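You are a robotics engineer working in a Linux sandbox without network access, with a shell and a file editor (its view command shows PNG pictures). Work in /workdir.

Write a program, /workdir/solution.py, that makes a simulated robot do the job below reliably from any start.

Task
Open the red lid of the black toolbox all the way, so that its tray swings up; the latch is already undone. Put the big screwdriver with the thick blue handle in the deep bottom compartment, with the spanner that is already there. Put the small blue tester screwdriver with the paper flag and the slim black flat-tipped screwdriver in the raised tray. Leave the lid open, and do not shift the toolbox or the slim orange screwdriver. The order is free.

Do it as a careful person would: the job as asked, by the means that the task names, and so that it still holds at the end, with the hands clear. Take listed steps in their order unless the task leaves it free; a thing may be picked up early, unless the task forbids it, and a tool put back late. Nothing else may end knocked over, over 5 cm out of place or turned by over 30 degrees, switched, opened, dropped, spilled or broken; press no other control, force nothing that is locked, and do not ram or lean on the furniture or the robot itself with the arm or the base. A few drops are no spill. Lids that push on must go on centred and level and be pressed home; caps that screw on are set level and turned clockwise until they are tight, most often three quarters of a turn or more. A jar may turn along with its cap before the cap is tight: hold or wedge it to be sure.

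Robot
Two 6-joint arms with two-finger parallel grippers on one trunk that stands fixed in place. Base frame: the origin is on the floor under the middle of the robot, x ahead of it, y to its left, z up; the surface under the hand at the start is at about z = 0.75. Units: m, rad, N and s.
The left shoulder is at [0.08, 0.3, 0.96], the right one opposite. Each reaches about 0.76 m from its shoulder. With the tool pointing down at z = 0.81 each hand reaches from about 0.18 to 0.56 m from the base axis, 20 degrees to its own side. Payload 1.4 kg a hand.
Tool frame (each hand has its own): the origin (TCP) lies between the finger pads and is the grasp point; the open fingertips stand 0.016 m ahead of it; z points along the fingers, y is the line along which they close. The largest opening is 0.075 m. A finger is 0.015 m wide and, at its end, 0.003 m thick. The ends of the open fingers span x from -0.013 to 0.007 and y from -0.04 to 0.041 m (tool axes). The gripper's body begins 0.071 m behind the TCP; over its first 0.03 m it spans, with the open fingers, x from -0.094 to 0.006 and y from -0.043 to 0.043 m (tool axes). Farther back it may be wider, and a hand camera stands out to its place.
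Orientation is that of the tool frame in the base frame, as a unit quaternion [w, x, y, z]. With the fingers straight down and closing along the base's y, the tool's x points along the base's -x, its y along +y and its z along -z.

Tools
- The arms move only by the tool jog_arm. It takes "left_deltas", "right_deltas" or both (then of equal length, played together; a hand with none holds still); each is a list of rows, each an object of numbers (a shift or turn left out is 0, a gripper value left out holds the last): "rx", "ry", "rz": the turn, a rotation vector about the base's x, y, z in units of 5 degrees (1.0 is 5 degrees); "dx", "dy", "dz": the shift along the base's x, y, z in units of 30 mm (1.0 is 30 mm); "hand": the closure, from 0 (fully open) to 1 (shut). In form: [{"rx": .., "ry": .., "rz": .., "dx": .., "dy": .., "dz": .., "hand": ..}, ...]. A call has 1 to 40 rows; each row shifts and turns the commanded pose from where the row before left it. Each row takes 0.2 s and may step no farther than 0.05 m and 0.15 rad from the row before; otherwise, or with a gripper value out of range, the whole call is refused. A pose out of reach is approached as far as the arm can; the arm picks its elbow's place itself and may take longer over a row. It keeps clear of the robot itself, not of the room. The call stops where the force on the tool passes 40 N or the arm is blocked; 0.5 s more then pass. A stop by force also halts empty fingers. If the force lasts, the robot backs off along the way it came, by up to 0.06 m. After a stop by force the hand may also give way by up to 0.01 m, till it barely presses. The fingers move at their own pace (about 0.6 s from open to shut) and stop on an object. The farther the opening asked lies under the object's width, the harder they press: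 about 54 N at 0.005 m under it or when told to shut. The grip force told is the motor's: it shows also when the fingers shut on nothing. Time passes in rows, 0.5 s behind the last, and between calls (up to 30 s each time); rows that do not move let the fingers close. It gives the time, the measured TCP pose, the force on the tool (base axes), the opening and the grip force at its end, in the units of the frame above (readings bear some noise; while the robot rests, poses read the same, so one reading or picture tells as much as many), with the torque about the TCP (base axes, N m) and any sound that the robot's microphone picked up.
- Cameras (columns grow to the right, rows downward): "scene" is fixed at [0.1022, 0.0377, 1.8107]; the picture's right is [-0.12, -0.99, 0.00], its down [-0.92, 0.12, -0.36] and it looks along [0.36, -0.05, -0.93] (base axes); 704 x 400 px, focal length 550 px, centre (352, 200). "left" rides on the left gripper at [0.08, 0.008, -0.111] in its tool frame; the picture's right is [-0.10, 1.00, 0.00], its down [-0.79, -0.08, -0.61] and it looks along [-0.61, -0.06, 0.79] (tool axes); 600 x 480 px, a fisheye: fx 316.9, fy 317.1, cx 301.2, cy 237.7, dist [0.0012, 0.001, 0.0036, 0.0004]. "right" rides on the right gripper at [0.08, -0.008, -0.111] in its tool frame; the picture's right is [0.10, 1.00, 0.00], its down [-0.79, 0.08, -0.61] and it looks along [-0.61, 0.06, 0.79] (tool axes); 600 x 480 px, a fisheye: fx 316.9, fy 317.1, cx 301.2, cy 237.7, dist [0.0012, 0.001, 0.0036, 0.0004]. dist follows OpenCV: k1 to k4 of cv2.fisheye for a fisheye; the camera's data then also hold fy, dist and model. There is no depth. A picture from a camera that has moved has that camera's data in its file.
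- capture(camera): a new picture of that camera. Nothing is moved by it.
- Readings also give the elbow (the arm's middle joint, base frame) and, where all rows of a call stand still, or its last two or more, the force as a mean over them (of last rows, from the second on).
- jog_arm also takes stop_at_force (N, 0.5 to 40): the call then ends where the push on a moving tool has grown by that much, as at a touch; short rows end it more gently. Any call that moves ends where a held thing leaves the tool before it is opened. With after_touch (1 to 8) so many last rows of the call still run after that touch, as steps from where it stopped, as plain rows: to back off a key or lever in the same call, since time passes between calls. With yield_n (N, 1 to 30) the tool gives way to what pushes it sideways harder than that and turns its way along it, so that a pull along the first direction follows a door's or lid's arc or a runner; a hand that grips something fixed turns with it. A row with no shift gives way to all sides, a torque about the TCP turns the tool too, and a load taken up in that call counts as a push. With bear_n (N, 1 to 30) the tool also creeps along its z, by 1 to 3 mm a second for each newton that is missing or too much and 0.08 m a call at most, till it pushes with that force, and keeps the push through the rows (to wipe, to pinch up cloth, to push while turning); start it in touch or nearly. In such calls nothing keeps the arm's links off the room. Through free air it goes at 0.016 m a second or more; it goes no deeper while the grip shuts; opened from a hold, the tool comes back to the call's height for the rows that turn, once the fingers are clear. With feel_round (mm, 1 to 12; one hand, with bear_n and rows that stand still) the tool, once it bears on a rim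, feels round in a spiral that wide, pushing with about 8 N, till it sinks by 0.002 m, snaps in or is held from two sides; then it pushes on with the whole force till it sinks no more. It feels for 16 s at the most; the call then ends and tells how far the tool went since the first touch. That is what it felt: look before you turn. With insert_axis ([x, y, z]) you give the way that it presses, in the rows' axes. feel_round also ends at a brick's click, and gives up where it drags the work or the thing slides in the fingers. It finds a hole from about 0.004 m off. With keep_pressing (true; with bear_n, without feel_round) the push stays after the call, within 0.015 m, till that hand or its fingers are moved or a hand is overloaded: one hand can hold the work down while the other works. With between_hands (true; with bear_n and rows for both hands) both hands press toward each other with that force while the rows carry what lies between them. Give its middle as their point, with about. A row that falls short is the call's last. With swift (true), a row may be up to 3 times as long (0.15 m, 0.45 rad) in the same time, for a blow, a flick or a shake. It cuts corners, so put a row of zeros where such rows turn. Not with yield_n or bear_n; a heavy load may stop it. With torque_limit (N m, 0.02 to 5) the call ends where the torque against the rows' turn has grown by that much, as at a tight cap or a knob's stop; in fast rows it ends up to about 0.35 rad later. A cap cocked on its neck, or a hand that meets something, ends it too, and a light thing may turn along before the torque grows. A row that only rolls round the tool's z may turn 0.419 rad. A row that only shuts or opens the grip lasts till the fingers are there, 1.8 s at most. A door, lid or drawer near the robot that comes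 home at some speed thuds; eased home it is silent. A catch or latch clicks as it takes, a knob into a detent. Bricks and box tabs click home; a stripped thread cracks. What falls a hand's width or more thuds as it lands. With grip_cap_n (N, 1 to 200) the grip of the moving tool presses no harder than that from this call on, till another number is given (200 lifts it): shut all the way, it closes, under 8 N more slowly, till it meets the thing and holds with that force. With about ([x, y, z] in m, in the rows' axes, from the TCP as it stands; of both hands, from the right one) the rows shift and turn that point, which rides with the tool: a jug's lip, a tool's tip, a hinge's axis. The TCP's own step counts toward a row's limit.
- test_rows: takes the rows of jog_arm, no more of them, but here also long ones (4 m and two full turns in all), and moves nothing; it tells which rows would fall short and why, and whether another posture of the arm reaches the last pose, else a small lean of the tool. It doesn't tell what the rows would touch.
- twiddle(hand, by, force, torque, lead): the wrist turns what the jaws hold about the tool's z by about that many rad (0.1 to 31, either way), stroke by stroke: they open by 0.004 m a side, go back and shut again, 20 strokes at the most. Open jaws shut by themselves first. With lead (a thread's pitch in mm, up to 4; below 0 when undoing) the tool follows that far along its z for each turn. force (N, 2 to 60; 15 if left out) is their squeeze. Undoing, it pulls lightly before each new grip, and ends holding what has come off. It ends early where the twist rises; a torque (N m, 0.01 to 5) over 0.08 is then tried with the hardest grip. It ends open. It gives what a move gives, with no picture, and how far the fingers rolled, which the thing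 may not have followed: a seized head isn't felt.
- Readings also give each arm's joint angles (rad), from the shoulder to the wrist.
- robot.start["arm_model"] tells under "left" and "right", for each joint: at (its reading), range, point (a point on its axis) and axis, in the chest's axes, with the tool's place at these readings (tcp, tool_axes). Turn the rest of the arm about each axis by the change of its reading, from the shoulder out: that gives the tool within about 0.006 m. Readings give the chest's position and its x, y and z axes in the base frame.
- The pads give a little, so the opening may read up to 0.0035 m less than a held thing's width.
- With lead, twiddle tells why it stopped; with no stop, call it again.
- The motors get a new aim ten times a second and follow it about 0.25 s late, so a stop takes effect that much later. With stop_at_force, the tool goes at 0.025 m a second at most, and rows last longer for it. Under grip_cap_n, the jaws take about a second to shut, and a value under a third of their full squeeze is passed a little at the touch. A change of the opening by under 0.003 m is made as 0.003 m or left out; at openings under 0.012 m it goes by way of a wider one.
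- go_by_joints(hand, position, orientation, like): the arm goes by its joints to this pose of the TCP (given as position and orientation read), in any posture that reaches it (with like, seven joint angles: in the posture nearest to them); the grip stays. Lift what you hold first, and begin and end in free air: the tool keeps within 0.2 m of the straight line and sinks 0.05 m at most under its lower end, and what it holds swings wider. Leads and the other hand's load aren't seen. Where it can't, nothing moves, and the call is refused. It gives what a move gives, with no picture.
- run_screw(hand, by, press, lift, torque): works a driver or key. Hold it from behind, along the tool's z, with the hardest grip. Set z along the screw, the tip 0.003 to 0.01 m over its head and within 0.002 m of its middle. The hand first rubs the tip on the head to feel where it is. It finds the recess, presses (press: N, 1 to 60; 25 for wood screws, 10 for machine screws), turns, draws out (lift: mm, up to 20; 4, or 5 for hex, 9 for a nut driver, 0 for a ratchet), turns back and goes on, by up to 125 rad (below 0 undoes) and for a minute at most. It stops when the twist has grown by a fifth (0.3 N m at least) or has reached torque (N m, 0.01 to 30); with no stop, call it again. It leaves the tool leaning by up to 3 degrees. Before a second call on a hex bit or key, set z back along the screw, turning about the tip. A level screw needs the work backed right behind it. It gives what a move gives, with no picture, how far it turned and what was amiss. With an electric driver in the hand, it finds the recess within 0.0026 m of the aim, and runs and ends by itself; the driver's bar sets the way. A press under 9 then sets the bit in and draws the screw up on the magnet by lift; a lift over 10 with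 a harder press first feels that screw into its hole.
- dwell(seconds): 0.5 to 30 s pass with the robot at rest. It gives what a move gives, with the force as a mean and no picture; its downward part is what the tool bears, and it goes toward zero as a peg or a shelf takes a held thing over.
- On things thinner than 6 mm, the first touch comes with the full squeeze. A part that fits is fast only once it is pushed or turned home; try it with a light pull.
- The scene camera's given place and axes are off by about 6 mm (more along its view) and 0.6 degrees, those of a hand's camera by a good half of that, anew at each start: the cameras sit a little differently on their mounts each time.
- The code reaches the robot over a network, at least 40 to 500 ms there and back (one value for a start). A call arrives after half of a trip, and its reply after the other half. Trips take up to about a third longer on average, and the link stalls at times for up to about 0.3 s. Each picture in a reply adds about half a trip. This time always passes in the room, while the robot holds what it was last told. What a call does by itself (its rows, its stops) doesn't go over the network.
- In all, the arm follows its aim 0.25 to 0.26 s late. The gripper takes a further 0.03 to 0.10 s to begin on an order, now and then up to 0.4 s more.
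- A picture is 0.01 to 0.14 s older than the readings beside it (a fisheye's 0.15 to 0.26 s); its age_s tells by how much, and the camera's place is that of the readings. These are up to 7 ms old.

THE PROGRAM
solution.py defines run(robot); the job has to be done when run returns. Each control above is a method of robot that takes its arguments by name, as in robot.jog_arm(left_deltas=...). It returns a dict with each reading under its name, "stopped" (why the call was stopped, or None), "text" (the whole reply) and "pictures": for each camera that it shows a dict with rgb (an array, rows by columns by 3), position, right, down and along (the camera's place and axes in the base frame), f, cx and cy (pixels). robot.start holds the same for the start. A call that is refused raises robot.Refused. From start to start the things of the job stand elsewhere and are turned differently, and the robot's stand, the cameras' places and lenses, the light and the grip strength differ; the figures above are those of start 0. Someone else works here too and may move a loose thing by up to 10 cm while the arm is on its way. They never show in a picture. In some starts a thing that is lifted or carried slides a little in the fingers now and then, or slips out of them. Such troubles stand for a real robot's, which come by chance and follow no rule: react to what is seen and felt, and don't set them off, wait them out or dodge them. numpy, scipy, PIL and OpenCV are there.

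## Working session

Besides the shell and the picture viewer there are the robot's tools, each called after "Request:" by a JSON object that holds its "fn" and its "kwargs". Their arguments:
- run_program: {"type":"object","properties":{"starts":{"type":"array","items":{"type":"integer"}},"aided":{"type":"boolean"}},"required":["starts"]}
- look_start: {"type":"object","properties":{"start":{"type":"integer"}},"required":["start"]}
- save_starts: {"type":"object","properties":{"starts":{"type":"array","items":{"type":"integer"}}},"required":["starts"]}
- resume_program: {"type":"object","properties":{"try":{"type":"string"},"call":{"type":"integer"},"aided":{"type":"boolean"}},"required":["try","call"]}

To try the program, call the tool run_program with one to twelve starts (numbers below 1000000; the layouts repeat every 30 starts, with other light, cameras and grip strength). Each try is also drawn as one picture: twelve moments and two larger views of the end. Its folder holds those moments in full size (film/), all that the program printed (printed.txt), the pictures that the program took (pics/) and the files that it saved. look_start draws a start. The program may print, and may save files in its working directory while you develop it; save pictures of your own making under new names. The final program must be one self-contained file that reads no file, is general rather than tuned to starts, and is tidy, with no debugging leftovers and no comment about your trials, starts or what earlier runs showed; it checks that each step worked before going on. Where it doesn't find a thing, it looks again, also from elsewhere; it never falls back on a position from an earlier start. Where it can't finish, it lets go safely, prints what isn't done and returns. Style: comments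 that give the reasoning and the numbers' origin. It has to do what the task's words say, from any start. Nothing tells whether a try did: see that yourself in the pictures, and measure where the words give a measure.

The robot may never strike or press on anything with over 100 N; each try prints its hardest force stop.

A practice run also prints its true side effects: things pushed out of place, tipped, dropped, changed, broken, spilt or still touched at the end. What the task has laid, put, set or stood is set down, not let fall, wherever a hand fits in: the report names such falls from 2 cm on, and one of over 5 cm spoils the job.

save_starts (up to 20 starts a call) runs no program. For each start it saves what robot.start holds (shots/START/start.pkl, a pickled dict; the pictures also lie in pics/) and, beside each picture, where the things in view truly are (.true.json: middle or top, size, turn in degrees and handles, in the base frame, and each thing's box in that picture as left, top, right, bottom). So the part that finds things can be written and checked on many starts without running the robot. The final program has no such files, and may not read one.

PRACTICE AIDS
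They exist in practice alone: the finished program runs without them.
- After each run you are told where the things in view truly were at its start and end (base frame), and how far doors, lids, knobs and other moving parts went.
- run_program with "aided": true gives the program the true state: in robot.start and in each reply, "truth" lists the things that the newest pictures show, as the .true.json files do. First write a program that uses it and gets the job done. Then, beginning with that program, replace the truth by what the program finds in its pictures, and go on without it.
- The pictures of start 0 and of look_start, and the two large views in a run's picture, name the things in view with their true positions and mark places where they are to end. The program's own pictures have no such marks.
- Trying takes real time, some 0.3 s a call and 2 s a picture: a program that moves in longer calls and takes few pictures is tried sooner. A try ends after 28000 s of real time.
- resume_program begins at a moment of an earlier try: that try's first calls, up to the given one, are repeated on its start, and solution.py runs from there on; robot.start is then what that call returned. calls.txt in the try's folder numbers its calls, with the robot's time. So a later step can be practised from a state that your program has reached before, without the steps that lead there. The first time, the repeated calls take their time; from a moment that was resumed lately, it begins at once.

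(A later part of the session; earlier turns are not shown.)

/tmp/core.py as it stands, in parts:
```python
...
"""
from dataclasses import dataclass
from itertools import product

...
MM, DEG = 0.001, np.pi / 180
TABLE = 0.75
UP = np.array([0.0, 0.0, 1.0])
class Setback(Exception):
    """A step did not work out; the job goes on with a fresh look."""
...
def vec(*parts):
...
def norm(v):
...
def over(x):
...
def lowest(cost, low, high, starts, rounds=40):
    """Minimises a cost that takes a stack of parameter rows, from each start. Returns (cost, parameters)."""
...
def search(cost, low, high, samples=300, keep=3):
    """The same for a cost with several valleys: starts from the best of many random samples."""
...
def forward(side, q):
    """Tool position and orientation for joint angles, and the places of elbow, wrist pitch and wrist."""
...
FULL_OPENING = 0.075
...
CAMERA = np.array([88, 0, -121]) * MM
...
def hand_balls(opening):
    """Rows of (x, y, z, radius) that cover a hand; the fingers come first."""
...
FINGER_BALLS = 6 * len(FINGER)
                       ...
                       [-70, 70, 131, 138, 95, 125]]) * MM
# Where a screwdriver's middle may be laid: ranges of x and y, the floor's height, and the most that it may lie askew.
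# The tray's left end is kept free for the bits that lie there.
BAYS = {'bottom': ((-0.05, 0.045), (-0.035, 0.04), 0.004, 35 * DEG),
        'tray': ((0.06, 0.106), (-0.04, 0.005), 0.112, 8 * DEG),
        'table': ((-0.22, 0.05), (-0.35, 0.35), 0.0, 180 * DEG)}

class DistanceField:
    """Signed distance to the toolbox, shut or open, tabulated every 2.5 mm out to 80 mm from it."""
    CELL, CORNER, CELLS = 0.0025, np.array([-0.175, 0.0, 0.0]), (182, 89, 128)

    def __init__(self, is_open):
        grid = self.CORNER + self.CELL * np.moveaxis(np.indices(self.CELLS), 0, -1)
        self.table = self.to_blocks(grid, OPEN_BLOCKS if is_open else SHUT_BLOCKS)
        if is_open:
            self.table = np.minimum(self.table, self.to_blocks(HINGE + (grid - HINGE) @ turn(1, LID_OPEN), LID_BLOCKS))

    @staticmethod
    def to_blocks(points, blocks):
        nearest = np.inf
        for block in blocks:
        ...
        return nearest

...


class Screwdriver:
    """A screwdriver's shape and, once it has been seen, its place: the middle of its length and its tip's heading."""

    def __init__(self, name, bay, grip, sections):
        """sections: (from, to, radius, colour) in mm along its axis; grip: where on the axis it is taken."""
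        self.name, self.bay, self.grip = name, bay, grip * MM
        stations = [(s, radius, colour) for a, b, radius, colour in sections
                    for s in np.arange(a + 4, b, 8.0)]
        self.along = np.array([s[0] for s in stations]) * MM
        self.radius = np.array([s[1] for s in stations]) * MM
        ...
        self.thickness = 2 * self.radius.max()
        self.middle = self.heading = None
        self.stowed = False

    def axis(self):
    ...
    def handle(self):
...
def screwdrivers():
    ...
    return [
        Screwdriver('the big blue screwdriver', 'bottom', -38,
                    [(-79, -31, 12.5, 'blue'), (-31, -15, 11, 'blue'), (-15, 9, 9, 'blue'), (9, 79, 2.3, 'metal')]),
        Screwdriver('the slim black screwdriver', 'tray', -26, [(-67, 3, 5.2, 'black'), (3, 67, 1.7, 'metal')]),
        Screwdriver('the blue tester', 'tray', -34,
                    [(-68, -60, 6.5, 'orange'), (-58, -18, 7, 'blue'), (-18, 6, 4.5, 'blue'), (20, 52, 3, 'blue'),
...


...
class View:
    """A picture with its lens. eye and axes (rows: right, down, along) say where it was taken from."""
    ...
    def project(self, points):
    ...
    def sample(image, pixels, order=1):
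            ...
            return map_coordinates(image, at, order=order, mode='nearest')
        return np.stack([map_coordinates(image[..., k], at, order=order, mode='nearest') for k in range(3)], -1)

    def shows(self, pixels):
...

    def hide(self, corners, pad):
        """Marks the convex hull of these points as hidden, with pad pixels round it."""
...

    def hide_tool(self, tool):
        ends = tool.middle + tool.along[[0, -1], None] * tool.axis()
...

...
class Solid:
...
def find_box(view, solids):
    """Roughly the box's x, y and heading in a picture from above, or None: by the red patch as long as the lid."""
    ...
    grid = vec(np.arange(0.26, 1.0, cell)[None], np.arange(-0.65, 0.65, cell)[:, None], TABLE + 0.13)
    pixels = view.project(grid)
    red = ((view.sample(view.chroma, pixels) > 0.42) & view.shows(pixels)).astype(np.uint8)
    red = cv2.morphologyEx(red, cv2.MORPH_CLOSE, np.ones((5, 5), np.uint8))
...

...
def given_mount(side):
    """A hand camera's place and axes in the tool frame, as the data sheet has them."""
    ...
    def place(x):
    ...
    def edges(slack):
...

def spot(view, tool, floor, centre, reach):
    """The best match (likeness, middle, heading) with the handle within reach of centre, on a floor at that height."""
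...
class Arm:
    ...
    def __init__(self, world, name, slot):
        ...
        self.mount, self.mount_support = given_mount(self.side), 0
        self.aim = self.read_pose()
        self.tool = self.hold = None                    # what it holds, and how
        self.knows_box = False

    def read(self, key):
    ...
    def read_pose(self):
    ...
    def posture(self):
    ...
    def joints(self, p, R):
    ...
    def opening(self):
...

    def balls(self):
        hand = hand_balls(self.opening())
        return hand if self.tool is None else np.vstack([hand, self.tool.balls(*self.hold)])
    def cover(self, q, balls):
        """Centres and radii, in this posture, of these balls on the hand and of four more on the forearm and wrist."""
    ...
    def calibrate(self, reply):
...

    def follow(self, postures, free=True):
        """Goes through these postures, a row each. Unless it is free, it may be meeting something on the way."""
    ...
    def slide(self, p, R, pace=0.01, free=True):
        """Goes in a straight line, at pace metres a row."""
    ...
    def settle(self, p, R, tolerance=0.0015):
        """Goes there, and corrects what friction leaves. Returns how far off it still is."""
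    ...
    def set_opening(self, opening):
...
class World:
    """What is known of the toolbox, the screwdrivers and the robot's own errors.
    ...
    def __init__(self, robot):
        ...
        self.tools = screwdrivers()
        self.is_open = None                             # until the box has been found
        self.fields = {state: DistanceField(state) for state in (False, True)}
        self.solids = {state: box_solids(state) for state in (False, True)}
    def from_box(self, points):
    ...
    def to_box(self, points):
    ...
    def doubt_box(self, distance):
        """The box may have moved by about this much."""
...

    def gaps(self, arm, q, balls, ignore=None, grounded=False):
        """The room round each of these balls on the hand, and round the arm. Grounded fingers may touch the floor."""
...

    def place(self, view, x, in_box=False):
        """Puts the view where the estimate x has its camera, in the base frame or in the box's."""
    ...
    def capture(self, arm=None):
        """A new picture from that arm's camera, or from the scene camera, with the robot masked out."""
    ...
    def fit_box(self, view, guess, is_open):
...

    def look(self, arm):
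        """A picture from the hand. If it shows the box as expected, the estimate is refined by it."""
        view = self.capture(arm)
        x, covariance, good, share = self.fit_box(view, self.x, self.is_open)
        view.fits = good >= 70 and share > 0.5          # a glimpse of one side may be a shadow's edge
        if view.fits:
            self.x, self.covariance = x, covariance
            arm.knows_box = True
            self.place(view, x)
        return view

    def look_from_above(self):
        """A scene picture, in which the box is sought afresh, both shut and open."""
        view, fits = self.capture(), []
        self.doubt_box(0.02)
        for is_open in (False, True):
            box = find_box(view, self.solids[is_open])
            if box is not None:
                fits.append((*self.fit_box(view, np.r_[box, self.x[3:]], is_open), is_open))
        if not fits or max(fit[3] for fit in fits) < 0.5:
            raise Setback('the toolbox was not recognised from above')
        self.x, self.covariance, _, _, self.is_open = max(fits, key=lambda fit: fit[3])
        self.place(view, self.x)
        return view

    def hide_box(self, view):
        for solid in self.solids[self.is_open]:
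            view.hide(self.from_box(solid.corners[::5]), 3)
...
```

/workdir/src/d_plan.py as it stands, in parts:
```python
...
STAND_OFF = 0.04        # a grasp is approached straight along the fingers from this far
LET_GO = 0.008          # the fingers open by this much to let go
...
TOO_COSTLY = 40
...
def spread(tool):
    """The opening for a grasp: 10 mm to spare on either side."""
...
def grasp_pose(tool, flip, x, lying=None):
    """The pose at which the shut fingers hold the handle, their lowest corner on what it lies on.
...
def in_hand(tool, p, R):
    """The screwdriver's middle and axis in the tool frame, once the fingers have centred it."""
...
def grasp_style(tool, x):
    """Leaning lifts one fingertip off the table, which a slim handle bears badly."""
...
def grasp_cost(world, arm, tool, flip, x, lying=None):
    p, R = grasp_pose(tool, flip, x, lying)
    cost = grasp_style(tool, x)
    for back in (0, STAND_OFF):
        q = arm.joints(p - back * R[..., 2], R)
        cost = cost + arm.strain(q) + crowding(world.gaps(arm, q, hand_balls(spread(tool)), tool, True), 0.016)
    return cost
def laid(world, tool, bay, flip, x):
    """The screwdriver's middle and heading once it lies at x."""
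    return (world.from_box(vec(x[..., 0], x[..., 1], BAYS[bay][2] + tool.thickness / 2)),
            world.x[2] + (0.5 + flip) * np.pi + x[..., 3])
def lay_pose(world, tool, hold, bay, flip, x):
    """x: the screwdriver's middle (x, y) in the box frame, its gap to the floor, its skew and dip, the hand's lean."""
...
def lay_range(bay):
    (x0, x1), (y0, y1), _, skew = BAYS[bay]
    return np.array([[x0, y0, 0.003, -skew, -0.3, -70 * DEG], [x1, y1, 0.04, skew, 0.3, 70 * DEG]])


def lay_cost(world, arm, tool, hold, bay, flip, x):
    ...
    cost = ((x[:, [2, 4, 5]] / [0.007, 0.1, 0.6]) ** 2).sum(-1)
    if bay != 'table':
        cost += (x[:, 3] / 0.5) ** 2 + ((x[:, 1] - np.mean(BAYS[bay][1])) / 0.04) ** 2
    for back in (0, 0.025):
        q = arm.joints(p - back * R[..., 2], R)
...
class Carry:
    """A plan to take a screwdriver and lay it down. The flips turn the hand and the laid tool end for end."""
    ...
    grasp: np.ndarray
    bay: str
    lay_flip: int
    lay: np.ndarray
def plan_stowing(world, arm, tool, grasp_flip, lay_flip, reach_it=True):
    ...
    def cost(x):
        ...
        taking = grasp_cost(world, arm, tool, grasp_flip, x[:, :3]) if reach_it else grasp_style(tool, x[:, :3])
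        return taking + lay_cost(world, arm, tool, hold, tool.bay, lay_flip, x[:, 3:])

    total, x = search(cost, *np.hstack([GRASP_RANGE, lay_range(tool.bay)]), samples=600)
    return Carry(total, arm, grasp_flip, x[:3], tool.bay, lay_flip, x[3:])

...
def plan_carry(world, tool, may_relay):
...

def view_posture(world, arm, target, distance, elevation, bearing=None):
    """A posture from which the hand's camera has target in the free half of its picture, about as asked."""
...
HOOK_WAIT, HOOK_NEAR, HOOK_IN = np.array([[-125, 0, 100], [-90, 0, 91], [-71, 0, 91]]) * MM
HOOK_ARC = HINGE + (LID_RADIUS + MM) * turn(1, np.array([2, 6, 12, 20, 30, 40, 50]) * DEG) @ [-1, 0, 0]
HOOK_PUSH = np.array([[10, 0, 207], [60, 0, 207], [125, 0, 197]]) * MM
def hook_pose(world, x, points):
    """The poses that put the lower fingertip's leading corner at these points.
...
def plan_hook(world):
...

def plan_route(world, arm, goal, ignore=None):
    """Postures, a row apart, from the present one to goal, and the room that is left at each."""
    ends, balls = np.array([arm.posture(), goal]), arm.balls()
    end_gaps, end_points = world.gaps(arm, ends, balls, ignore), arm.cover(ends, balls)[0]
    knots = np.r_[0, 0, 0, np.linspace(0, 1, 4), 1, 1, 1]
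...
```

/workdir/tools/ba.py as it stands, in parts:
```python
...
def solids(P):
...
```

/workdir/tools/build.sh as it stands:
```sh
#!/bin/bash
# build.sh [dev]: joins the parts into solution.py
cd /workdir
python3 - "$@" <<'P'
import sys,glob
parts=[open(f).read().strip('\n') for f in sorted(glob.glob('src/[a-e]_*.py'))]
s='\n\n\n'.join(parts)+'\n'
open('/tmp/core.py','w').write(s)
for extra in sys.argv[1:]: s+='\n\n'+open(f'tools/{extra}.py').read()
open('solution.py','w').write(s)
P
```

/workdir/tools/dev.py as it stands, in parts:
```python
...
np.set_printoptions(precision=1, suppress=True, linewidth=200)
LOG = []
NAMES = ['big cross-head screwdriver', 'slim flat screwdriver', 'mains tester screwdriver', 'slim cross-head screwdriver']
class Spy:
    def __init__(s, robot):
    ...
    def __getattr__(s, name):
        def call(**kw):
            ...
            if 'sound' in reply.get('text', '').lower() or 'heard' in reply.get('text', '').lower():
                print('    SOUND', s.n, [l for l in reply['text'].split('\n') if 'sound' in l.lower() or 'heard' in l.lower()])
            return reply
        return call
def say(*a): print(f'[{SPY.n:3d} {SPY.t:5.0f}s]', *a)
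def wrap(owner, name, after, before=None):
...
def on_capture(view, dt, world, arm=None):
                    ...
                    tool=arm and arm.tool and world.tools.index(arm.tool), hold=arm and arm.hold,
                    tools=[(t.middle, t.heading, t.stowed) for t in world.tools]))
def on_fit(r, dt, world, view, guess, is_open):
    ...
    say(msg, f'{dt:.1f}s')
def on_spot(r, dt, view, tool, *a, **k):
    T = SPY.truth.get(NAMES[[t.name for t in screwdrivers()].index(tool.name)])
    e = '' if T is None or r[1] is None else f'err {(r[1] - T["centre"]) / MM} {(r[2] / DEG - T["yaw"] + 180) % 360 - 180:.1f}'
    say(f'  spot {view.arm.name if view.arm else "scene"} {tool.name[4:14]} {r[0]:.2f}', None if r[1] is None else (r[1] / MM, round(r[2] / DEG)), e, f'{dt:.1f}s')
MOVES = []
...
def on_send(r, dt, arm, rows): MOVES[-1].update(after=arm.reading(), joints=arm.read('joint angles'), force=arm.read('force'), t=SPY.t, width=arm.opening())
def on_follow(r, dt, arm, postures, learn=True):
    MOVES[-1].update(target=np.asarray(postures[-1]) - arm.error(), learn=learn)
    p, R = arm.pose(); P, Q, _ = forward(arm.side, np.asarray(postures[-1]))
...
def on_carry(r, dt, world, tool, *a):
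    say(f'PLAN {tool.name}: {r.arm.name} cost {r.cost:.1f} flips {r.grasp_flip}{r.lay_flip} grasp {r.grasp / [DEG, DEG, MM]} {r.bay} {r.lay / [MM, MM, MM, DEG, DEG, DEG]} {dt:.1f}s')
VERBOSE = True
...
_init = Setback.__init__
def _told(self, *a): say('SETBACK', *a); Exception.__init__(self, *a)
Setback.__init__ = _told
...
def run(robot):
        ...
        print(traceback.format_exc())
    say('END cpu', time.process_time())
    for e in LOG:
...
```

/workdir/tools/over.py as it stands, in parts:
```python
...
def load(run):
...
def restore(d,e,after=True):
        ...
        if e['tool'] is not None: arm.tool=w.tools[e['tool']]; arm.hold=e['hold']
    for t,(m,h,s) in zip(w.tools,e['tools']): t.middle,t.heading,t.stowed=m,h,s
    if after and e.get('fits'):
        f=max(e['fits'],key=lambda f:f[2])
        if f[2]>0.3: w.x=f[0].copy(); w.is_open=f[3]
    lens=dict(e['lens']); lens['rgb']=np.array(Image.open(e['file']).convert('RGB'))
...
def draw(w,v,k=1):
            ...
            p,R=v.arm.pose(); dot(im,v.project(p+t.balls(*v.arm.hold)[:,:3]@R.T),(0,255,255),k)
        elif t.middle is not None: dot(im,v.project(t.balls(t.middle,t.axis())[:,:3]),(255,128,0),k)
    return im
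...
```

View /workdir/pics/a.png

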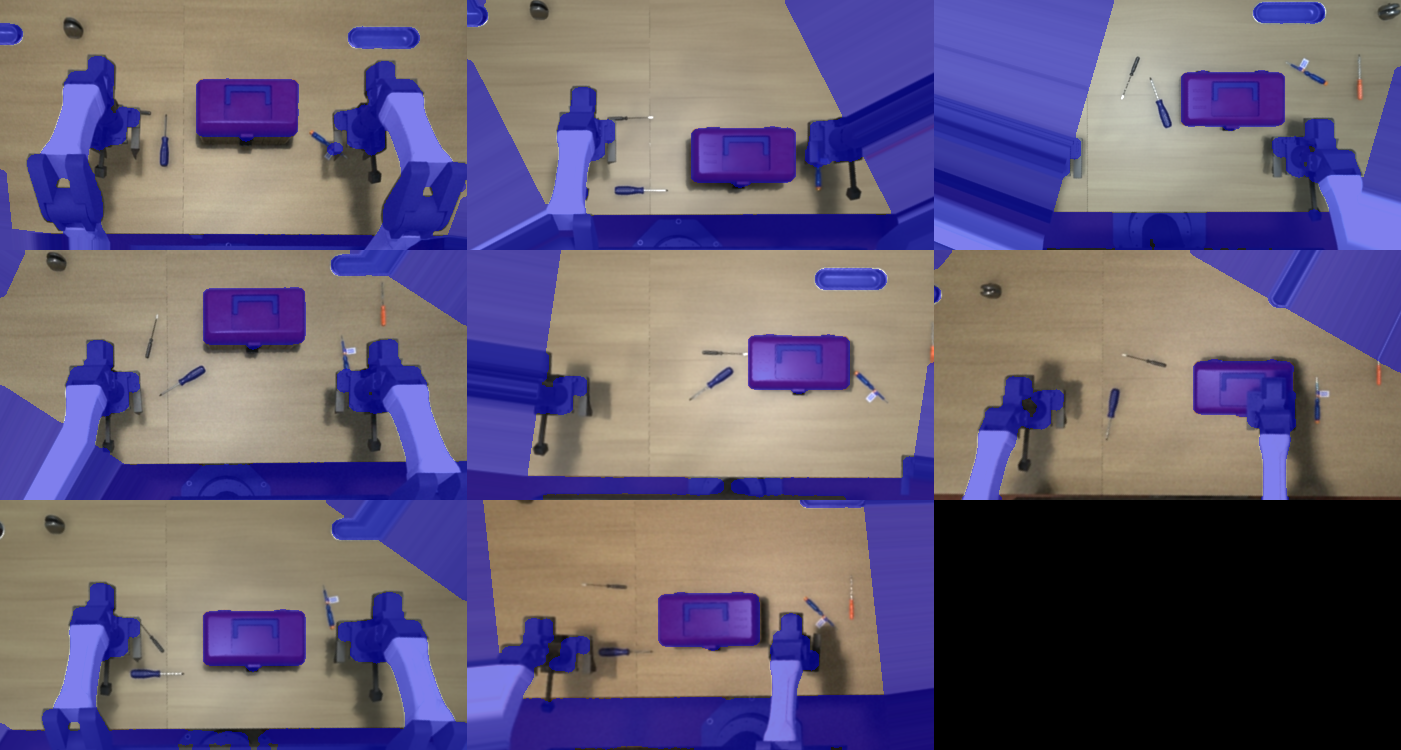

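```bash
cd /workdir; python3 - <<'P'
a=open('src/a_geometry.py').read()
a=a.replace('from dataclasses import dataclass\n','from copy import copy\nfrom dataclasses import dataclass\n')
old=a[a.index("# Where a screwdriver's middle may be laid"):a.index('class DistanceField')]
new='''

@dataclass(frozen=True)
class Bay:
    """A place where screwdrivers lie, in mm in the box frame."""
    floor: float
    clutter: float                              # how high what lies on the floor anyway reaches
    walls: tuple                                # their x and y ranges and their top
    middles: tuple                              # the x and y ranges in which a screwdriver's middle is laid
    skew: float                                 # the most that it is laid askew, in degrees

    def corners(self, z):
        return np.array([[x, y, z] for x in self.walls[0] for y in self.walls[1]]) * MM


BOTTOM = Bay(4, 14, ((-63, 61), (-126, 126), 95), ((-50, 45), (-35, 40)), 35)
TRAY = Bay(112, 112, ((47, 120), (-122, 122), 134), ((60, 106), (-40, 5)), 8)       # bits lie at its left end
TABLETOP = Bay(0, 0, (), ((-220, 50), (-350, 350)), 180)


'''
a=a.replace(old,new)
a=a.replace('''    """A screwdriver's shape and, once it has been seen, its place: the middle of its length and its tip's heading."""

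    def __init__(self, name, bay, grip, sections):
        """sections: (from, to, radius, colour) in mm along its axis; grip: where on the axis it is taken."""
        self.name, self.bay, self.grip = name, bay, grip * MM
        stations = [(s, radius, colour) for a, b, radius, colour in sections
                    for s in np.arange(a + 4, b, 8.0)]
''','''    """A screwdriver's shape and, once it has been seen, its place: a bay, its middle and its tip's heading."""

    def __init__(self, name, goal, grip, sections):
        """sections: (from, to, radius, colour) in mm along its axis; grip: where on the axis it is taken."""
        self.name, self.goal, self.grip = name, goal, grip * MM
        stations = [(s, radius, colour) for a, b, radius, colour in sections for s in np.arange(a + 4, b, 8.0)]
''')
a=a.replace('''        self.middle = self.heading = None
        self.stowed = False
''','''        self.bay = self.middle = self.heading = None
        self.turns = self.mirages = 0           # how often it was gone for, and how often it then was not there
''')
a=a.replace("screwdriver', 'bottom', -38","screwdriver', BOTTOM, -38").replace("screwdriver', 'tray', -26","screwdriver', TRAY, -26").replace("tester', 'tray', -34","tester', TRAY, -34")
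open('src/a_geometry.py','w').write(a)

b=open('src/b_vision.py').read()
b=b.replace("mode='nearest') for k in range(3)], -1)","mode='nearest') for k in range(image.shape[2])], -1)")
old=b[b.index("    def hide(self, corners, pad):"):b.index("    def hide_tool")]
new='''    def silhouette(self, corners, pad):
        """A mask of the convex hull of these points, with pad pixels round it."""
        steps = np.linspace(0, 1, 5)[:, None, None, None]
        pixels = self.project(corners[:, None] + steps * (corners - corners[:, None])).reshape(-1, 2)
        hull = cv2.convexHull(np.clip(pixels, -3000, 3000).astype(np.int32))
        return cv2.polylines(cv2.fillConvexPoly(0 * self.free, hull, 1), [hull], True, 1, 2 * pad + 1)

    def hide(self, corners, pad):
        self.free = self.free & (1 - self.silhouette(corners, pad))

    def through(self, corners, pad):
        """The part of the view that is seen through the hull of these points."""
        part = copy(self)
        part.free = self.free & self.silhouette(corners, pad)
        return part

    def hide_off_table(self, points):
        """Hides what has another hue than most of these points, by over 0.14, unless it is narrower than 40 mm."""
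        hue, pixels = cv2.blur(self.log[..., ::2] - self.log[..., 1:2], (5, 5)), self.project(points)
        if self.shows(pixels).any():
            table = (norm(hue - np.median(self.sample(hue, pixels)[self.shows(pixels)], 0)) < 0.14) | (self.free == 0)
            table = cv2.morphologyEx(table.astype(np.uint8), cv2.MORPH_OPEN, np.ones((5, 5), np.uint8))
            size = int(0.04 * self.lens['f'] / (self.eye[2] - TABLE)) | 1
            round_brush = cv2.getStructuringElement(cv2.MORPH_ELLIPSE, (size, size))
            self.free = self.free & cv2.morphologyEx(table, cv2.MORPH_CLOSE, round_brush)

'''
b=b.replace(old,new)
old=b[b.index("def spot("):b.index("    pixels = view.project(grid)\n    flat")]
new='''def spot(view, tool, bay, centre, reach):
    """The best match (likeness, middle, heading) with the handle within reach of centre, on that bay's floor."""
    cell = 0.003
    span = np.arange(-reach, reach, cell)
    grid = vec(centre[0] + span[:, None], centre[1] + span, TABLE + bay.floor * MM + tool.thickness / 2)
'''
b=b.replace(old,new)
open('src/b_vision.py','w').write(b)

c=open('src/c_robot.py').read()
old=c[c.index('    def gaps(self, arm'):c.index('    def place(self, view')]
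new='''    def gaps(self, arm, q, balls, ignore=None, grounded=None):
        """The room round each of these balls on the hand, and round the arm.

        If the hand is grounded in a bay, its fingers are meant to touch the floor there, which then does not count.
        """
        points, radii = arm.cover(q, balls)
        local = self.to_box(points)
        if grounded:
            local[..., :FINGER_BALLS, 2] = np.maximum(local[..., :FINGER_BALLS, 2], grounded.clutter * MM + 0.018)
        room = np.minimum(local[..., 2], self.fields[self.is_open](local))
        for tool in self.tools:
            if tool.bay and tool is not ignore:
                # To brush against one that is already in the box does no harm.
                room = np.minimum(room, tool.distance(points) + 0.006 * (tool.bay != TABLETOP))
        return room - radii

'''
c=c.replace(old,new)
c=c.replace("        self.is_open = None                             # until the box has been found\n",
"        self.is_found = self.is_open = False\n        self.overview = None                            # the bare table, as the scene camera last saw it\n")
old=c[c.index('    def look(self, arm):'):]
new='''    def look(self, arm):
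        """A picture from the hand. If it shows the box as expected, the estimate is refined by it."""
        view = self.capture(arm)
        x, covariance, good, share = self.fit_box(view, self.x, self.is_open)
        view.fits = good >= 100 and share > 0.5         # a glimpse of one side may be a shadow's edge
        if view.fits:
            self.x, self.covariance = x, covariance
            arm.knows_box = True
            self.place(view, x)
        return view

    def recognise_box(self, view):
        """Seeks the box afresh in a view from above, both shut and open. The wrong model finds few edges."""
        self.doubt_box(0.02)
        fits = [(*self.fit_box(view, np.r_[box, self.x[3:]], is_open), is_open) for is_open in (False, True)
                for box in (find_box(view, self.solids[is_open]), self.x[:3] if self.is_found else None) if box is not None]
        fits = [fit for fit in fits if fit[2] >= 80 and fit[3] > 0.4]
        if fits:
            self.x, self.covariance, _, _, self.is_open = max(fits, key=lambda fit: fit[2])
            self.is_found = True
            self.place(view, self.x)
        return bool(fits)

    def hide_box(self, view):
        for solid in self.solids[self.is_open]:
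            view.hide(self.from_box(solid.corners[::5]), 3)
'''
c=c.replace(old,new)
c=c.replace('''        self.aim = self.read_pose()
        self.tool = self.hold = None                    # what it holds, and how
''','''        self.aim = self.read_pose()
        self.tool = self.hold = None                    # what it holds, and how
''')
open('src/c_robot.py','w').write(c)

d=open('src/d_plan.py').read()
d=d.replace("hand_balls(spread(tool)), tool, True), 0.016)","hand_balls(spread(tool)), tool, bay), 0.016)")
d=d.replace('''    p, R = grasp_pose(tool, flip, x, lying)
    cost = grasp_style(tool, x)
''','''    p, R = grasp_pose(tool, flip, x, lying)
    cost, bay = grasp_style(tool, x), TABLETOP if lying else tool.bay
''')
d=d.replace("BAYS[bay][2] + tool.thickness / 2","bay.floor * MM + tool.thickness / 2")
d=d.replace('''    (x0, x1), (y0, y1), _, skew = BAYS[bay]
    return np.array([[x0, y0, 0.003, -skew, -0.3, -70 * DEG], [x1, y1, 0.04, skew, 0.3, 70 * DEG]])
''','''    return np.array([*bay.middles, (3, 40), (-bay.skew, bay.skew), (-17, 17), (-70, 70)]).T * np.repeat([MM, DEG], 3)
''')
d=d.replace('''    if bay != 'table':
        cost += (x[:, 3] / 0.5) ** 2 + ((x[:, 1] - np.mean(BAYS[bay][1])) / 0.04) ** 2
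''','''    if bay == TABLETOP:                         # 15 pixels inside the bare table, where it will be seen again
        pixels = world.overview.project(p[:, None] + load[..., :3] @ np.swapaxes(R, -1, -2))
        cost += (over(15 - View.sample(world.overview.inland, pixels)).max(-1) / 2) ** 2
    else:
        cost += (x[:, 3] / 0.5) ** 2 + ((x[:, 1] - np.mean(bay.middles[1]) * MM) / 0.04) ** 2
''')
d=d.replace("    bay: str\n","    bay: Bay\n").replace("tool.bay, lay_flip","tool.goal, lay_flip").replace("lay_range(tool.bay)","lay_range(tool.goal)").replace("x[:3], tool.bay,","x[:3], tool.goal,").replace("'table'","TABLETOP")
d=d.replace('''def view_posture(''','''def plan_laying(world, arm):
    """Where the hand can leave what it holds: in its place if that can be had, or else on the table."""
    for bay in (arm.tool.goal, TABLETOP):
        for flip in (0, 1):
            total, x = search(lambda x: lay_cost(world, arm, arm.tool, arm.hold, bay, flip, x), *lay_range(bay))
            if total < TOO_COSTLY / 2:
                return Carry(total, arm, None, None, bay, flip, x)
    raise Setback(f'no place was found to lay {arm.tool.name}')


def view_posture(''')
d=d.replace("def plan_route(world, arm, goal, ignore=None):","def plan_route(world, arm, goal):").replace("balls, ignore)","balls)")
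open('src/d_plan.py','w').write(d)
P
cat > src/e_job.py <<'P'
# ----------------------------------------------------------------------------------------------------------- the job

PARKED = np.array([1.3, 0.3, 1.3, 1.15, 0, 0])          # swung out to the side, 0.2 m over the table
LOOKOUT = np.array([-0.3, 0.0, 1.0, 1.0, 0, 0])         # swung in, and high enough to pass over the open box
SEEN = 0.45                                             # the likeness from which a screwdriver counts as seen
ROUNDS = 20                                             # the job takes five if nothing goes wrong
# Where a hand camera looks for what the scene camera misses: in the box, beside it, before it and behind it.
HAUNTS = np.array([[0, 0, 50], [0, 270, 0], [0, -270, 0], [-190, 0, 0], [170, 200, 0], [170, -200, 0],
                   [-120, 420, 0], [-120, -420, 0]]) * MM


def mirrored(arm, q):
    return q * [arm.side, 1, 1, 1, arm.side, arm.side]


def travel(world, arm, goal):
    if norm(goal - arm.posture()) > 0.03:
        arm.follow(plan_route(world, arm, goal)[0])


def park(world, but=None):
    """One arm works at a time; the other one waits at the side."""
    for arm in world.arms:
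        if arm is not but and norm(mirrored(arm, PARKED) - arm.posture()) > 0.2:
            travel(world, arm, mirrored(arm, PARKED))


def clear_the_view(world, arm):
    """Nothing is known yet of what lies under the hand, so it goes straight up before it swings aside."""
    arm.calibrate(world.robot.start)
    p, R = arm.pose()
    arm.slide(p + 0.07 * UP, R, 0.02)
    way = np.linspace(arm.posture(), mirrored(arm, PARKED), 19)
    for part in (way[1:9], way[9:]):
        arm.follow(part)
        if arm.mount_support < 140:                     # something dark was behind the fingers
            arm.calibrate(world.robot.capture(camera=arm.name))


def look_at_box(world, arm):
    """From the front and 0.4 m away the whole outline is in view, which ties this arm's readings to the box."""
    for distance, elevation in ((0.38, 45 * DEG), (0.45, 60 * DEG)):
        travel(world, arm, view_posture(world, arm, world.from_box(0.08 * UP), distance, elevation, 0)[1])
        if world.look(arm).fits:
            return
    raise Setback(f'the {arm.name} hand does not see the toolbox as expected')


def look_down(world, target, arms):
    """A picture from 0.28 m above target, by that one of the arms which gets there best."""
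    _, q, arm = min(((*view_posture(world, arm, target, 0.28, 85 * DEG), arm) for arm in arms), key=lambda v: v[0])
    park(world, arm)
    if not arm.knows_box:
        look_at_box(world, arm)
    travel(world, arm, q)
    return world.look(arm)


def identify(view, tools, bay, centre, reach):
    """Places those of the tools that the view shows in that bay. The best match is settled first, and masked."""
    tools = list(tools)
    while tools:
        (score, middle, heading), tool = max(((spot(view, tool, bay, centre, reach), tool) for tool in tools),
                                             key=lambda match: match[0][0])
        if score < SEEN:
            break
        tool.bay, tool.middle, tool.heading = bay, middle, heading
        view.hide_tool(tool)
        tools.remove(tool)


def view_of(world, view, bay):
    """The part of a view in which that bay's floor shows."""
    if bay == TABLETOP:
        view = copy(view)
        world.hide_box(view)
        return view
    for z in (bay.floor + 8, bay.walls[2]):
        view = view.through(world.from_box(bay.corners(z)), 4)
    if bay == BOTTOM:
        view.hide(world.from_box(np.vstack([TRAY.corners(TRAY.floor), TRAY.corners(TRAY.walls[2])])), 0)
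    return view


def find_on_table(world, view, tools, centre, reach):
    view = view_of(world, view, TABLETOP)
    span = np.linspace(-reach, reach, 20) / 2
    view.hide_off_table(vec(centre[0] + span[:, None], centre[1] + span, TABLE))
    for tool in world.tools:
        if tool.bay == TABLETOP and tool not in tools:
            view.hide_tool(tool)
    identify(copy(view), tools, TABLETOP, centre, reach)
    return view


def find_in_box(world, view, tool):
    for bay in (tool.goal, BOTTOM if tool.goal == TRAY else TRAY):
        part = view_of(world, view, bay)
        for other in world.tools:
            if other.bay == bay and other is not tool:
                part.hide_tool(other)
        if world.is_open and not tool.bay:
            identify(part, [tool], bay, world.from_box(bay.corners(0).mean(0)), 0.13)


def survey(world):
    """Finds the box and what lies on the table, with both arms out of the way."""
    park(world)
    view = world.capture()
    if not world.recognise_box(view):
        for arm in world.arms:
            travel(world, arm, mirrored(arm, LOOKOUT))
            recognised = world.recognise_box(world.capture(arm))
            park(world)
            if recognised:
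                break
        else:
            raise Setback('the toolbox was not recognised')
        world.place(view, world.x)
    # The orange one keeps its place if it is out of sight; the others may have been moved, and must be seen anew.
    tools = [tool for tool in world.tools if tool.bay in (None, TABLETOP) and tool.mirages < 2]
    for tool in world.tools:
        if tool.goal and tool.bay == TABLETOP:
            tool.bay = None
    world.overview = find_on_table(world, view, tools, world.from_box(0 * UP), 0.6)
    world.overview.inland = cv2.distanceTransform(world.overview.free, cv2.DIST_L2, 3)


def hunt(world, tool):
    for target in world.from_box(HAUNTS):
        view = look_down(world, target, world.arms)
        if target[2] > TABLE:
            find_in_box(world, view, tool)
        else:
            find_on_table(world, view, [other for other in world.tools if not other.bay], target, 0.2)
        if tool.bay:
            return
    raise Setback(f'{tool.name} was not found')


def open_lid(world):
    arm, x = plan_hook(world)
    look_at_box(world, arm)
    arm.set_opening(FULL_OPENING)

    def pose(point):
        p, R = hook_pose(world, x, point[None])
        return p[0], R[0]

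    travel(world, arm, arm.joints(*pose(HOOK_WAIT)))
    for point in (HOOK_WAIT, HOOK_NEAR, HOOK_NEAR):
        arm.settle(*pose(point))
        if not world.look(arm).fits:
            raise Setback('the catch is not where it was expected')
    arm.settle(*pose(HOOK_NEAR), 0.001)
    arm.slide(*pose((HOOK_NEAR + HOOK_IN) / 2))
    arm.slide(*pose(HOOK_IN), 0.005)
    for point in HOOK_ARC:
        arm.slide(*pose(point), 0.007)
    world.is_open = True                                # for the way back; the next survey tells whether it is
    for point in (*HOOK_PUSH, HOOK_PUSH[0] - [0.06, 0, 0]):
        arm.slide(*pose(point), 0.012)


def touch_down(arm, p, R):
    """Lowers the fingertips in steps of 3 mm until they stall 7 mm behind their aim, which takes about 5 N."""
    for height in np.arange(6, -22, -3) * MM:
        before = arm.pose()[0][2]
        arm.follow([arm.joints(p + height * UP, R)], free=False)
        z = arm.pose()[0][2]
        if before - z < 0.0012 and z - p[2] - height > 0.007:
            break


def take(world, tool, plan):
    arm = plan.arm
    park(world, arm)
    if not arm.knows_box:
        look_at_box(world, arm)
    arm.set_opening(spread(tool))
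    p, R = grasp_pose(tool, plan.grasp_flip, plan.grasp)
    travel(world, arm, arm.joints(p - STAND_OFF * R[:, 2], R))
    for _ in range(4):
        score, middle, heading = spot(view_of(world, world.look(arm), tool.bay), tool, tool.bay, tool.handle(), 0.04)
        if score < SEEN or norm(middle - tool.middle) > 0.03 or np.cos(heading - tool.heading) < np.cos(15 * DEG):
            tool.mirages += 1
            raise Setback(f'{tool.name} is not where it was seen')
        tool.middle, tool.heading, tool.mirages = middle, heading, 0
        p, R = grasp_pose(tool, plan.grasp_flip, plan.grasp)
        if norm(p - STAND_OFF * R[:, 2] - arm.pose()[0]) < 0.012:
            break
        arm.settle(p - STAND_OFF * R[:, 2], R)
    arm.slide(p - 0.012 * R[:, 2], R)
    arm.settle(p - 0.012 * R[:, 2], R)
    if tool.bay == TRAY:                                # the tray hangs on links and is not to be pressed
        arm.settle(p + 0.002 * UP, R)
    else:                                               # heights are known to 5 mm, too little for a slim handle
        touch_down(arm, p, R)
    reached, R = arm.pose()
    arm.set_opening(0)
    arm.tool, arm.hold = tool, in_hand(tool, np.r_[reached[:2], p[2]], R)
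    if not arm.holds():
        arm.tool = None
        arm.set_opening(spread(tool))
    arm.slide(reached - STAND_OFF * R[:, 2], R)
    if arm.tool is None:
        raise Setback(f'{tool.name} was missed')
    tool.bay = None


def check_hold(arm):
    if not arm.holds():
        tool, arm.tool = arm.tool, None
        raise Setback(f'{tool.name} has left the hand')


def lay(world, plan):
    arm, tool = plan.arm, plan.arm.tool

    def pose():
        _, plan.lay = lowest(lambda x: lay_cost(world, arm, tool, arm.hold, plan.bay, plan.lay_flip, x),
                             *lay_range(plan.bay), [plan.lay])
        return lay_pose(world, tool, arm.hold, plan.bay, plan.lay_flip, plan.lay)

    # The way is broken for a look before it gets tight, and again just short of its end.
    check_hold(arm)
    world.look(arm)
    postures, room = plan_route(world, arm, arm.joints(*pose()))
    arm.follow(postures[:np.flatnonzero(room >= min(0.025, room.max()))[-1] + 1])
    check_hold(arm)
    world.look(arm)
    p, R = pose()
    travel(world, arm, arm.joints(p - 0.015 * R[:, 2], R))
    check_hold(arm)
    world.look(arm)
    p, R = lay_pose(world, tool, arm.hold, plan.bay, plan.lay_flip, plan.lay)
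    arm.slide(p, R, 0.006)
    check_hold(arm)
    arm.set_opening(arm.opening() + LET_GO + 0.002)
    arm.tool, tool.bay = None, plan.bay
    tool.middle, tool.heading = laid(world, tool, plan.bay, plan.lay_flip, plan.lay)
    arm.slide(p - 0.025 * R[:, 2], R, 0.008)
    if plan.bay != TABLETOP:
        view = look_down(world, tool.middle, [arm])
        tool.bay = None                                 # it counts as stowed only once it is seen there
        find_in_box(world, view, tool)


def next_step(world):
    """Does what is due, judging by a fresh look. Returns whether anything was left to do."""
    for arm in world.arms:
        if arm.tool:
            check_hold(arm)
            lay(world, plan_laying(world, arm))
    survey(world)
    left = [tool for tool in world.tools if tool.goal and tool.bay != tool.goal]
    if not world.is_open:
        open_lid(world)
    elif left:
        tool = min(left, key=lambda tool: tool.turns // 3)      # one that keeps failing lets the others go first
        tool.turns += 1
        if not tool.bay:
            hunt(world, tool)
        if tool.bay != tool.goal:
            plan = plan_carry(world, tool, tool.turns < 6)
            take(world, tool, plan)
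            lay(world, plan)
    else:
        return False
    return True


def run(robot):
    world = World(robot)
    for arm in world.arms:
        clear_the_view(world, arm)
    for _ in range(ROUNDS):
        try:
            if not next_step(world):
                print('The lid is open and the three screwdrivers are in their places.')
                return
        except Setback as setback:
            print(setback)
P
python3 - <<'P'
c=open('/workdir/src/c_robot.py').read()
c=c.replace('''    def balls(self):
        hand = hand_balls''','''    def holds(self):
        """Whether the opening fits the handle. The pads give by up to 3.5 mm, and the handle is waisted."""
        return 0.65 * self.tool.thickness < self.opening() < self.tool.thickness + 0.004

    def balls(self):
        hand = hand_balls''')
open('/workdir/src/c_robot.py','w').write(c)
d=open('/workdir/tools/dev.py').read()
d=d.replace("def say(*a): print(f'[{SPY.n:3d} {SPY.t:5.0f}s]', *a)","TEXT = open('log.txt', 'w')\ndef say(*a, loud=False):\n    print(f'[{SPY.n:3d} {SPY.t:5.0f}s]', *a, file=TEXT, flush=True)\n    if loud: print(f'[{SPY.n}]', *a)")
d=d.replace("print('    SOUND', s.n, ","say('    SOUND', s.n, ")
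d=d.replace("tools=[(t.middle, t.heading, t.stowed) for t in world.tools]","tools=[(t.middle, t.heading, BAYNAME[t.bay]) for t in world.tools]")
d=d.replace("LOG = []\n","LOG = []\nBAYNAME = {None: None, BOTTOM: 'bottom', TRAY: 'tray', TABLETOP: 'table'}\n")
d=d.replace("postures, learn=True","postures, free=True").replace("learn=learn","free=free")
d=d.replace("{r.bay} {r.lay","{BAYNAME[r.bay]} {r.lay")
d=d.replace("def on_spot(r, dt, view, tool, *a, **k):","def on_spot(r, dt, view, tool, bay, *a, **k):").replace("{tool.name[4:14]} {r[0]:.2f}'","{tool.name[4:14]} {BAYNAME[bay]} {r[0]:.2f}'")
d=d.replace("def _told(self, *a): say('SETBACK', *a);","def _told(self, *a): say('SETBACK', *a); print(SPY.n, end=' ');")
d=d.replace("    say('END cpu', time.process_time())","    say('END cpu', round(time.process_time()), loud=True)")
open('/workdir/tools/dev.py','w').write(d)
o=open('/workdir/tools/over.py').read()
o=o.replace("for t,(m,h,s) in zip(w.tools,e['tools']): t.middle,t.heading,t.stowed=m,h,s","for t,(m,h,s) in zip(w.tools,e['tools']): t.middle,t.heading,t.bay=m,h,{'bottom':BOTTOM,'tray':TRAY,'table':TABLETOP}.get(s)")
o=o.replace("f=max(e['fits'],key=lambda f:f[2])\n        if f[2]>0.3:","f=max(e['fits'],key=lambda f:f[1])\n        if f[2]>0.4 and f[1]>=80:")
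o=o.replace("elif t.middle is not None:","elif t.bay:")
open('/workdir/tools/over.py','w').write(o)
P
tools/build.sh dev; python3 -c "
exec(open('/tmp/core.py').read())
for q in (LOOKOUT,PARKED):
    p,R,l=forward(1,q); print(p,p+R@CAMERA,R@given_mount(1)[1][2],R[:,2])
"; python3 -m pyflakes /tmp/core.py
```

```text
[0.43613532 0.18364771 1.17597959] [0.29331936 0.22782587 1.18205345] [ 0.93580262 -0.35228277 -0.01319522] [ 0.74916708 -0.23174453 -0.62051846]
[0.15166193 0.63017566 0.95992017] [0.1235098  0.5287688  1.06626445] [ 0.2507641   0.67897793 -0.69000735] [ 0.04034284  0.14531903 -0.988562  ]
python3.13: No module named pyflakes
```

```bash
cd /workdir; sed -i 's/LOOKOUT = np.array(\[-0.3, 0.0, 1.0, 1.0, 0, 0\])         # swung in, and high enough to pass over the open box/LOOKOUT = np.array([-0.5, -0.2, 1.4, 1.4, 0, 0])        # swung in, and high enough to pass over the open box/' src/e_job.py; tools/build.sh dev
```

```text
(no output)
```

Request:
{"fn": "run_program", "kwargs": {"starts": [6,19], "aided": true}}

```text
start 6: the program ran to its end; ended at 378 s after 168 calls; force stops 0; side effects: none; picture: runs/016_start6/film.png
truly, at the start (base frame, m): toolbox lid middle [0.589, -0.16, 0.871], turned to -0.0 degrees (shut 0.0, open 120.0); big cross-head screwdriver middle [0.583, 0.035, 0.76], turned 20.0 degrees; mains tester screwdriver middle [0.67, -0.402, 0.756], turned 61.0 degrees; toolbox tray inside top [0.596, -0.185, 0.834], turned -90.0 degrees; slim flat screwdriver middle [0.656, 0.122, 0.755], turned 158.0 degrees; toolbox latch middle [0.512, -0.16, 0.81], turned to 160.0 degrees (shut 0.0, open 160.0); toolbox middle [0.586, -0.16, 0.797], turned -90.0 degrees; toolbox handle middle [0.618, -0.16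, 0.88], turned to -0.0 degrees (shut 0.0, open 90.0); tester flag label middle [0.696, -0.396, 0.754], turned to 4.0 degrees (shut 0.0, open 170.0); slim cross-head screwdriver middle [0.658, -0.56, 0.755], turned 0.0 degrees
truly, at the end (base frame, m): toolbox lid middle [0.723, -0.161, 0.897], turned to 120.0 degrees (shut 0.0, open 120.0); big cross-head screwdriver middle [0.555, -0.165, 0.763], turned 81.0 degrees; toolbox bottom top [0.577, -0.16, 0.754], turned -90.0 degrees; mains tester screwdriver middle [0.671, -0.178, 0.868], turned 86.0 degrees; toolbox tray inside top [0.671, -0.185, 0.862], turned -90.0 degrees; slim flat screwdriver middle [0.656, -0.186, 0.867], turned -99.0 degrees
truly, parts that move: toolbox lid turns from 0 (shut) to 120 (open) degrees: -0 at the start, -0 to 120 on the way, 120 at the end; toolbox latch turns from 0 (shut) to 160 (open) degrees: 160 at the start, 160 to 160 on the way, 160 at the end; toolbox handle turns from 0 (shut) to 90 (open) degrees: -0 at the start, -0 to -0 on the way, 0 at the end; tester flag label turns from 0 (shut) to 170 (open) degrees: 4 at the start, -16.2 to 4 on the way, -16.2 at the end; left tray link turns from 0 (shut) to 120 (open) degrees: 120 at the start, 120 to 120 on the way, 120 at the end; toolbox tray turns from 0 (shut) to 120 (open) degrees: 120 at the start, 120 to 120 on the way, 120 at the end; right tray link turns from 0 (shut) to 120 (open) degrees: 120 at the start, 120 to 120 on the way, 120 at the end
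72 the slim black screwdriver was missed
91 the slim black screwdriver was missed
The lid is open and the three screwdrivers are in their places.
[168] END cpu 60

start 19: the program ran to its end; ended at 331 s after 162 calls; force stops 0; side effects: none; picture: runs/016_start19/film.png
truly, at the start (base frame, m): toolbox lid middle [0.662, -0.05, 0.871], turned to -0.0 degrees (shut 0.0, open 120.0); big cross-head screwdriver middle [0.5, 0.157, 0.76], turned 121.0 degrees; mains tester screwdriver middle [0.569, -0.334, 0.756], turned 8.0 degrees; toolbox tray inside top [0.669, -0.075, 0.834], turned -90.0 degrees; slim flat screwdriver middle [0.639, 0.245, 0.755], turned -14.0 degrees; tester flag label middle [0.59, -0.352, 0.754], turned to 4.0 degrees (shut 0.0, open 170.0); toolbox latch middle [0.585, -0.05, 0.81], turned to 160.0 degrees (shut 0.0, open 160.0); slim cross-head screwdriver middle [0.731, -0.45, 0.755], turned 0.0 degrees; toolbox middle [0.659, -0.05, 0.797], turned -90.0 degrees; toolbox handle middle [0.691, -0.05, 0.88], turned to -0.0 degrees (shut 0.0, open 90.0)
truly, at the end (base frame, m): toolbox lid middle [0.797, -0.05, 0.897], turned to 120.0 degrees (shut 0.0, open 120.0); big cross-head screwdriver middle [0.707, -0.06, 0.763], turned 94.0 degrees; toolbox bottom top [0.651, -0.05, 0.754], turned -90.0 degrees; mains tester screwdriver middle [0.749, -0.066, 0.868], turned 101.0 degrees; toolbox tray inside top [0.744, -0.075, 0.862], turned -90.0 degrees; slim flat screwdriver middle [0.772, -0.08, 0.867], turned 90.0 degrees
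truly, parts that move: toolbox lid turns from 0 (shut) to 120 (open) degrees: -0 at the start, -0 to 120 on the way, 120 at the end; tester flag label turns from 0 (shut) to 170 (open) degrees: 4 at the start, 0.3 to 4.1 on the way, 0.3 at the end; toolbox latch turns from 0 (shut) to 160 (open) degrees: 160 at the start, 160 to 160 on the way, 160 at the end; toolbox handle turns from 0 (shut) to 90 (open) degrees: -0 at the start, -0 to -0 on the way, 0 at the end; left tray link turns from 0 (shut) to 120 (open) degrees: 120 at the start, 120 to 120 on the way, 120 at the end; toolbox tray turns from 0 (shut) to 120 (open) degrees: 120 at the start, 120 to 120 on the way, 120 at the end; right tray link turns from 0 (shut) to 120 (open) degrees: 120 at the start, 120 to 120 on the way, 120 at the end
The lid is open and the three screwdrivers are in their places.
[162] END cpu 58
```

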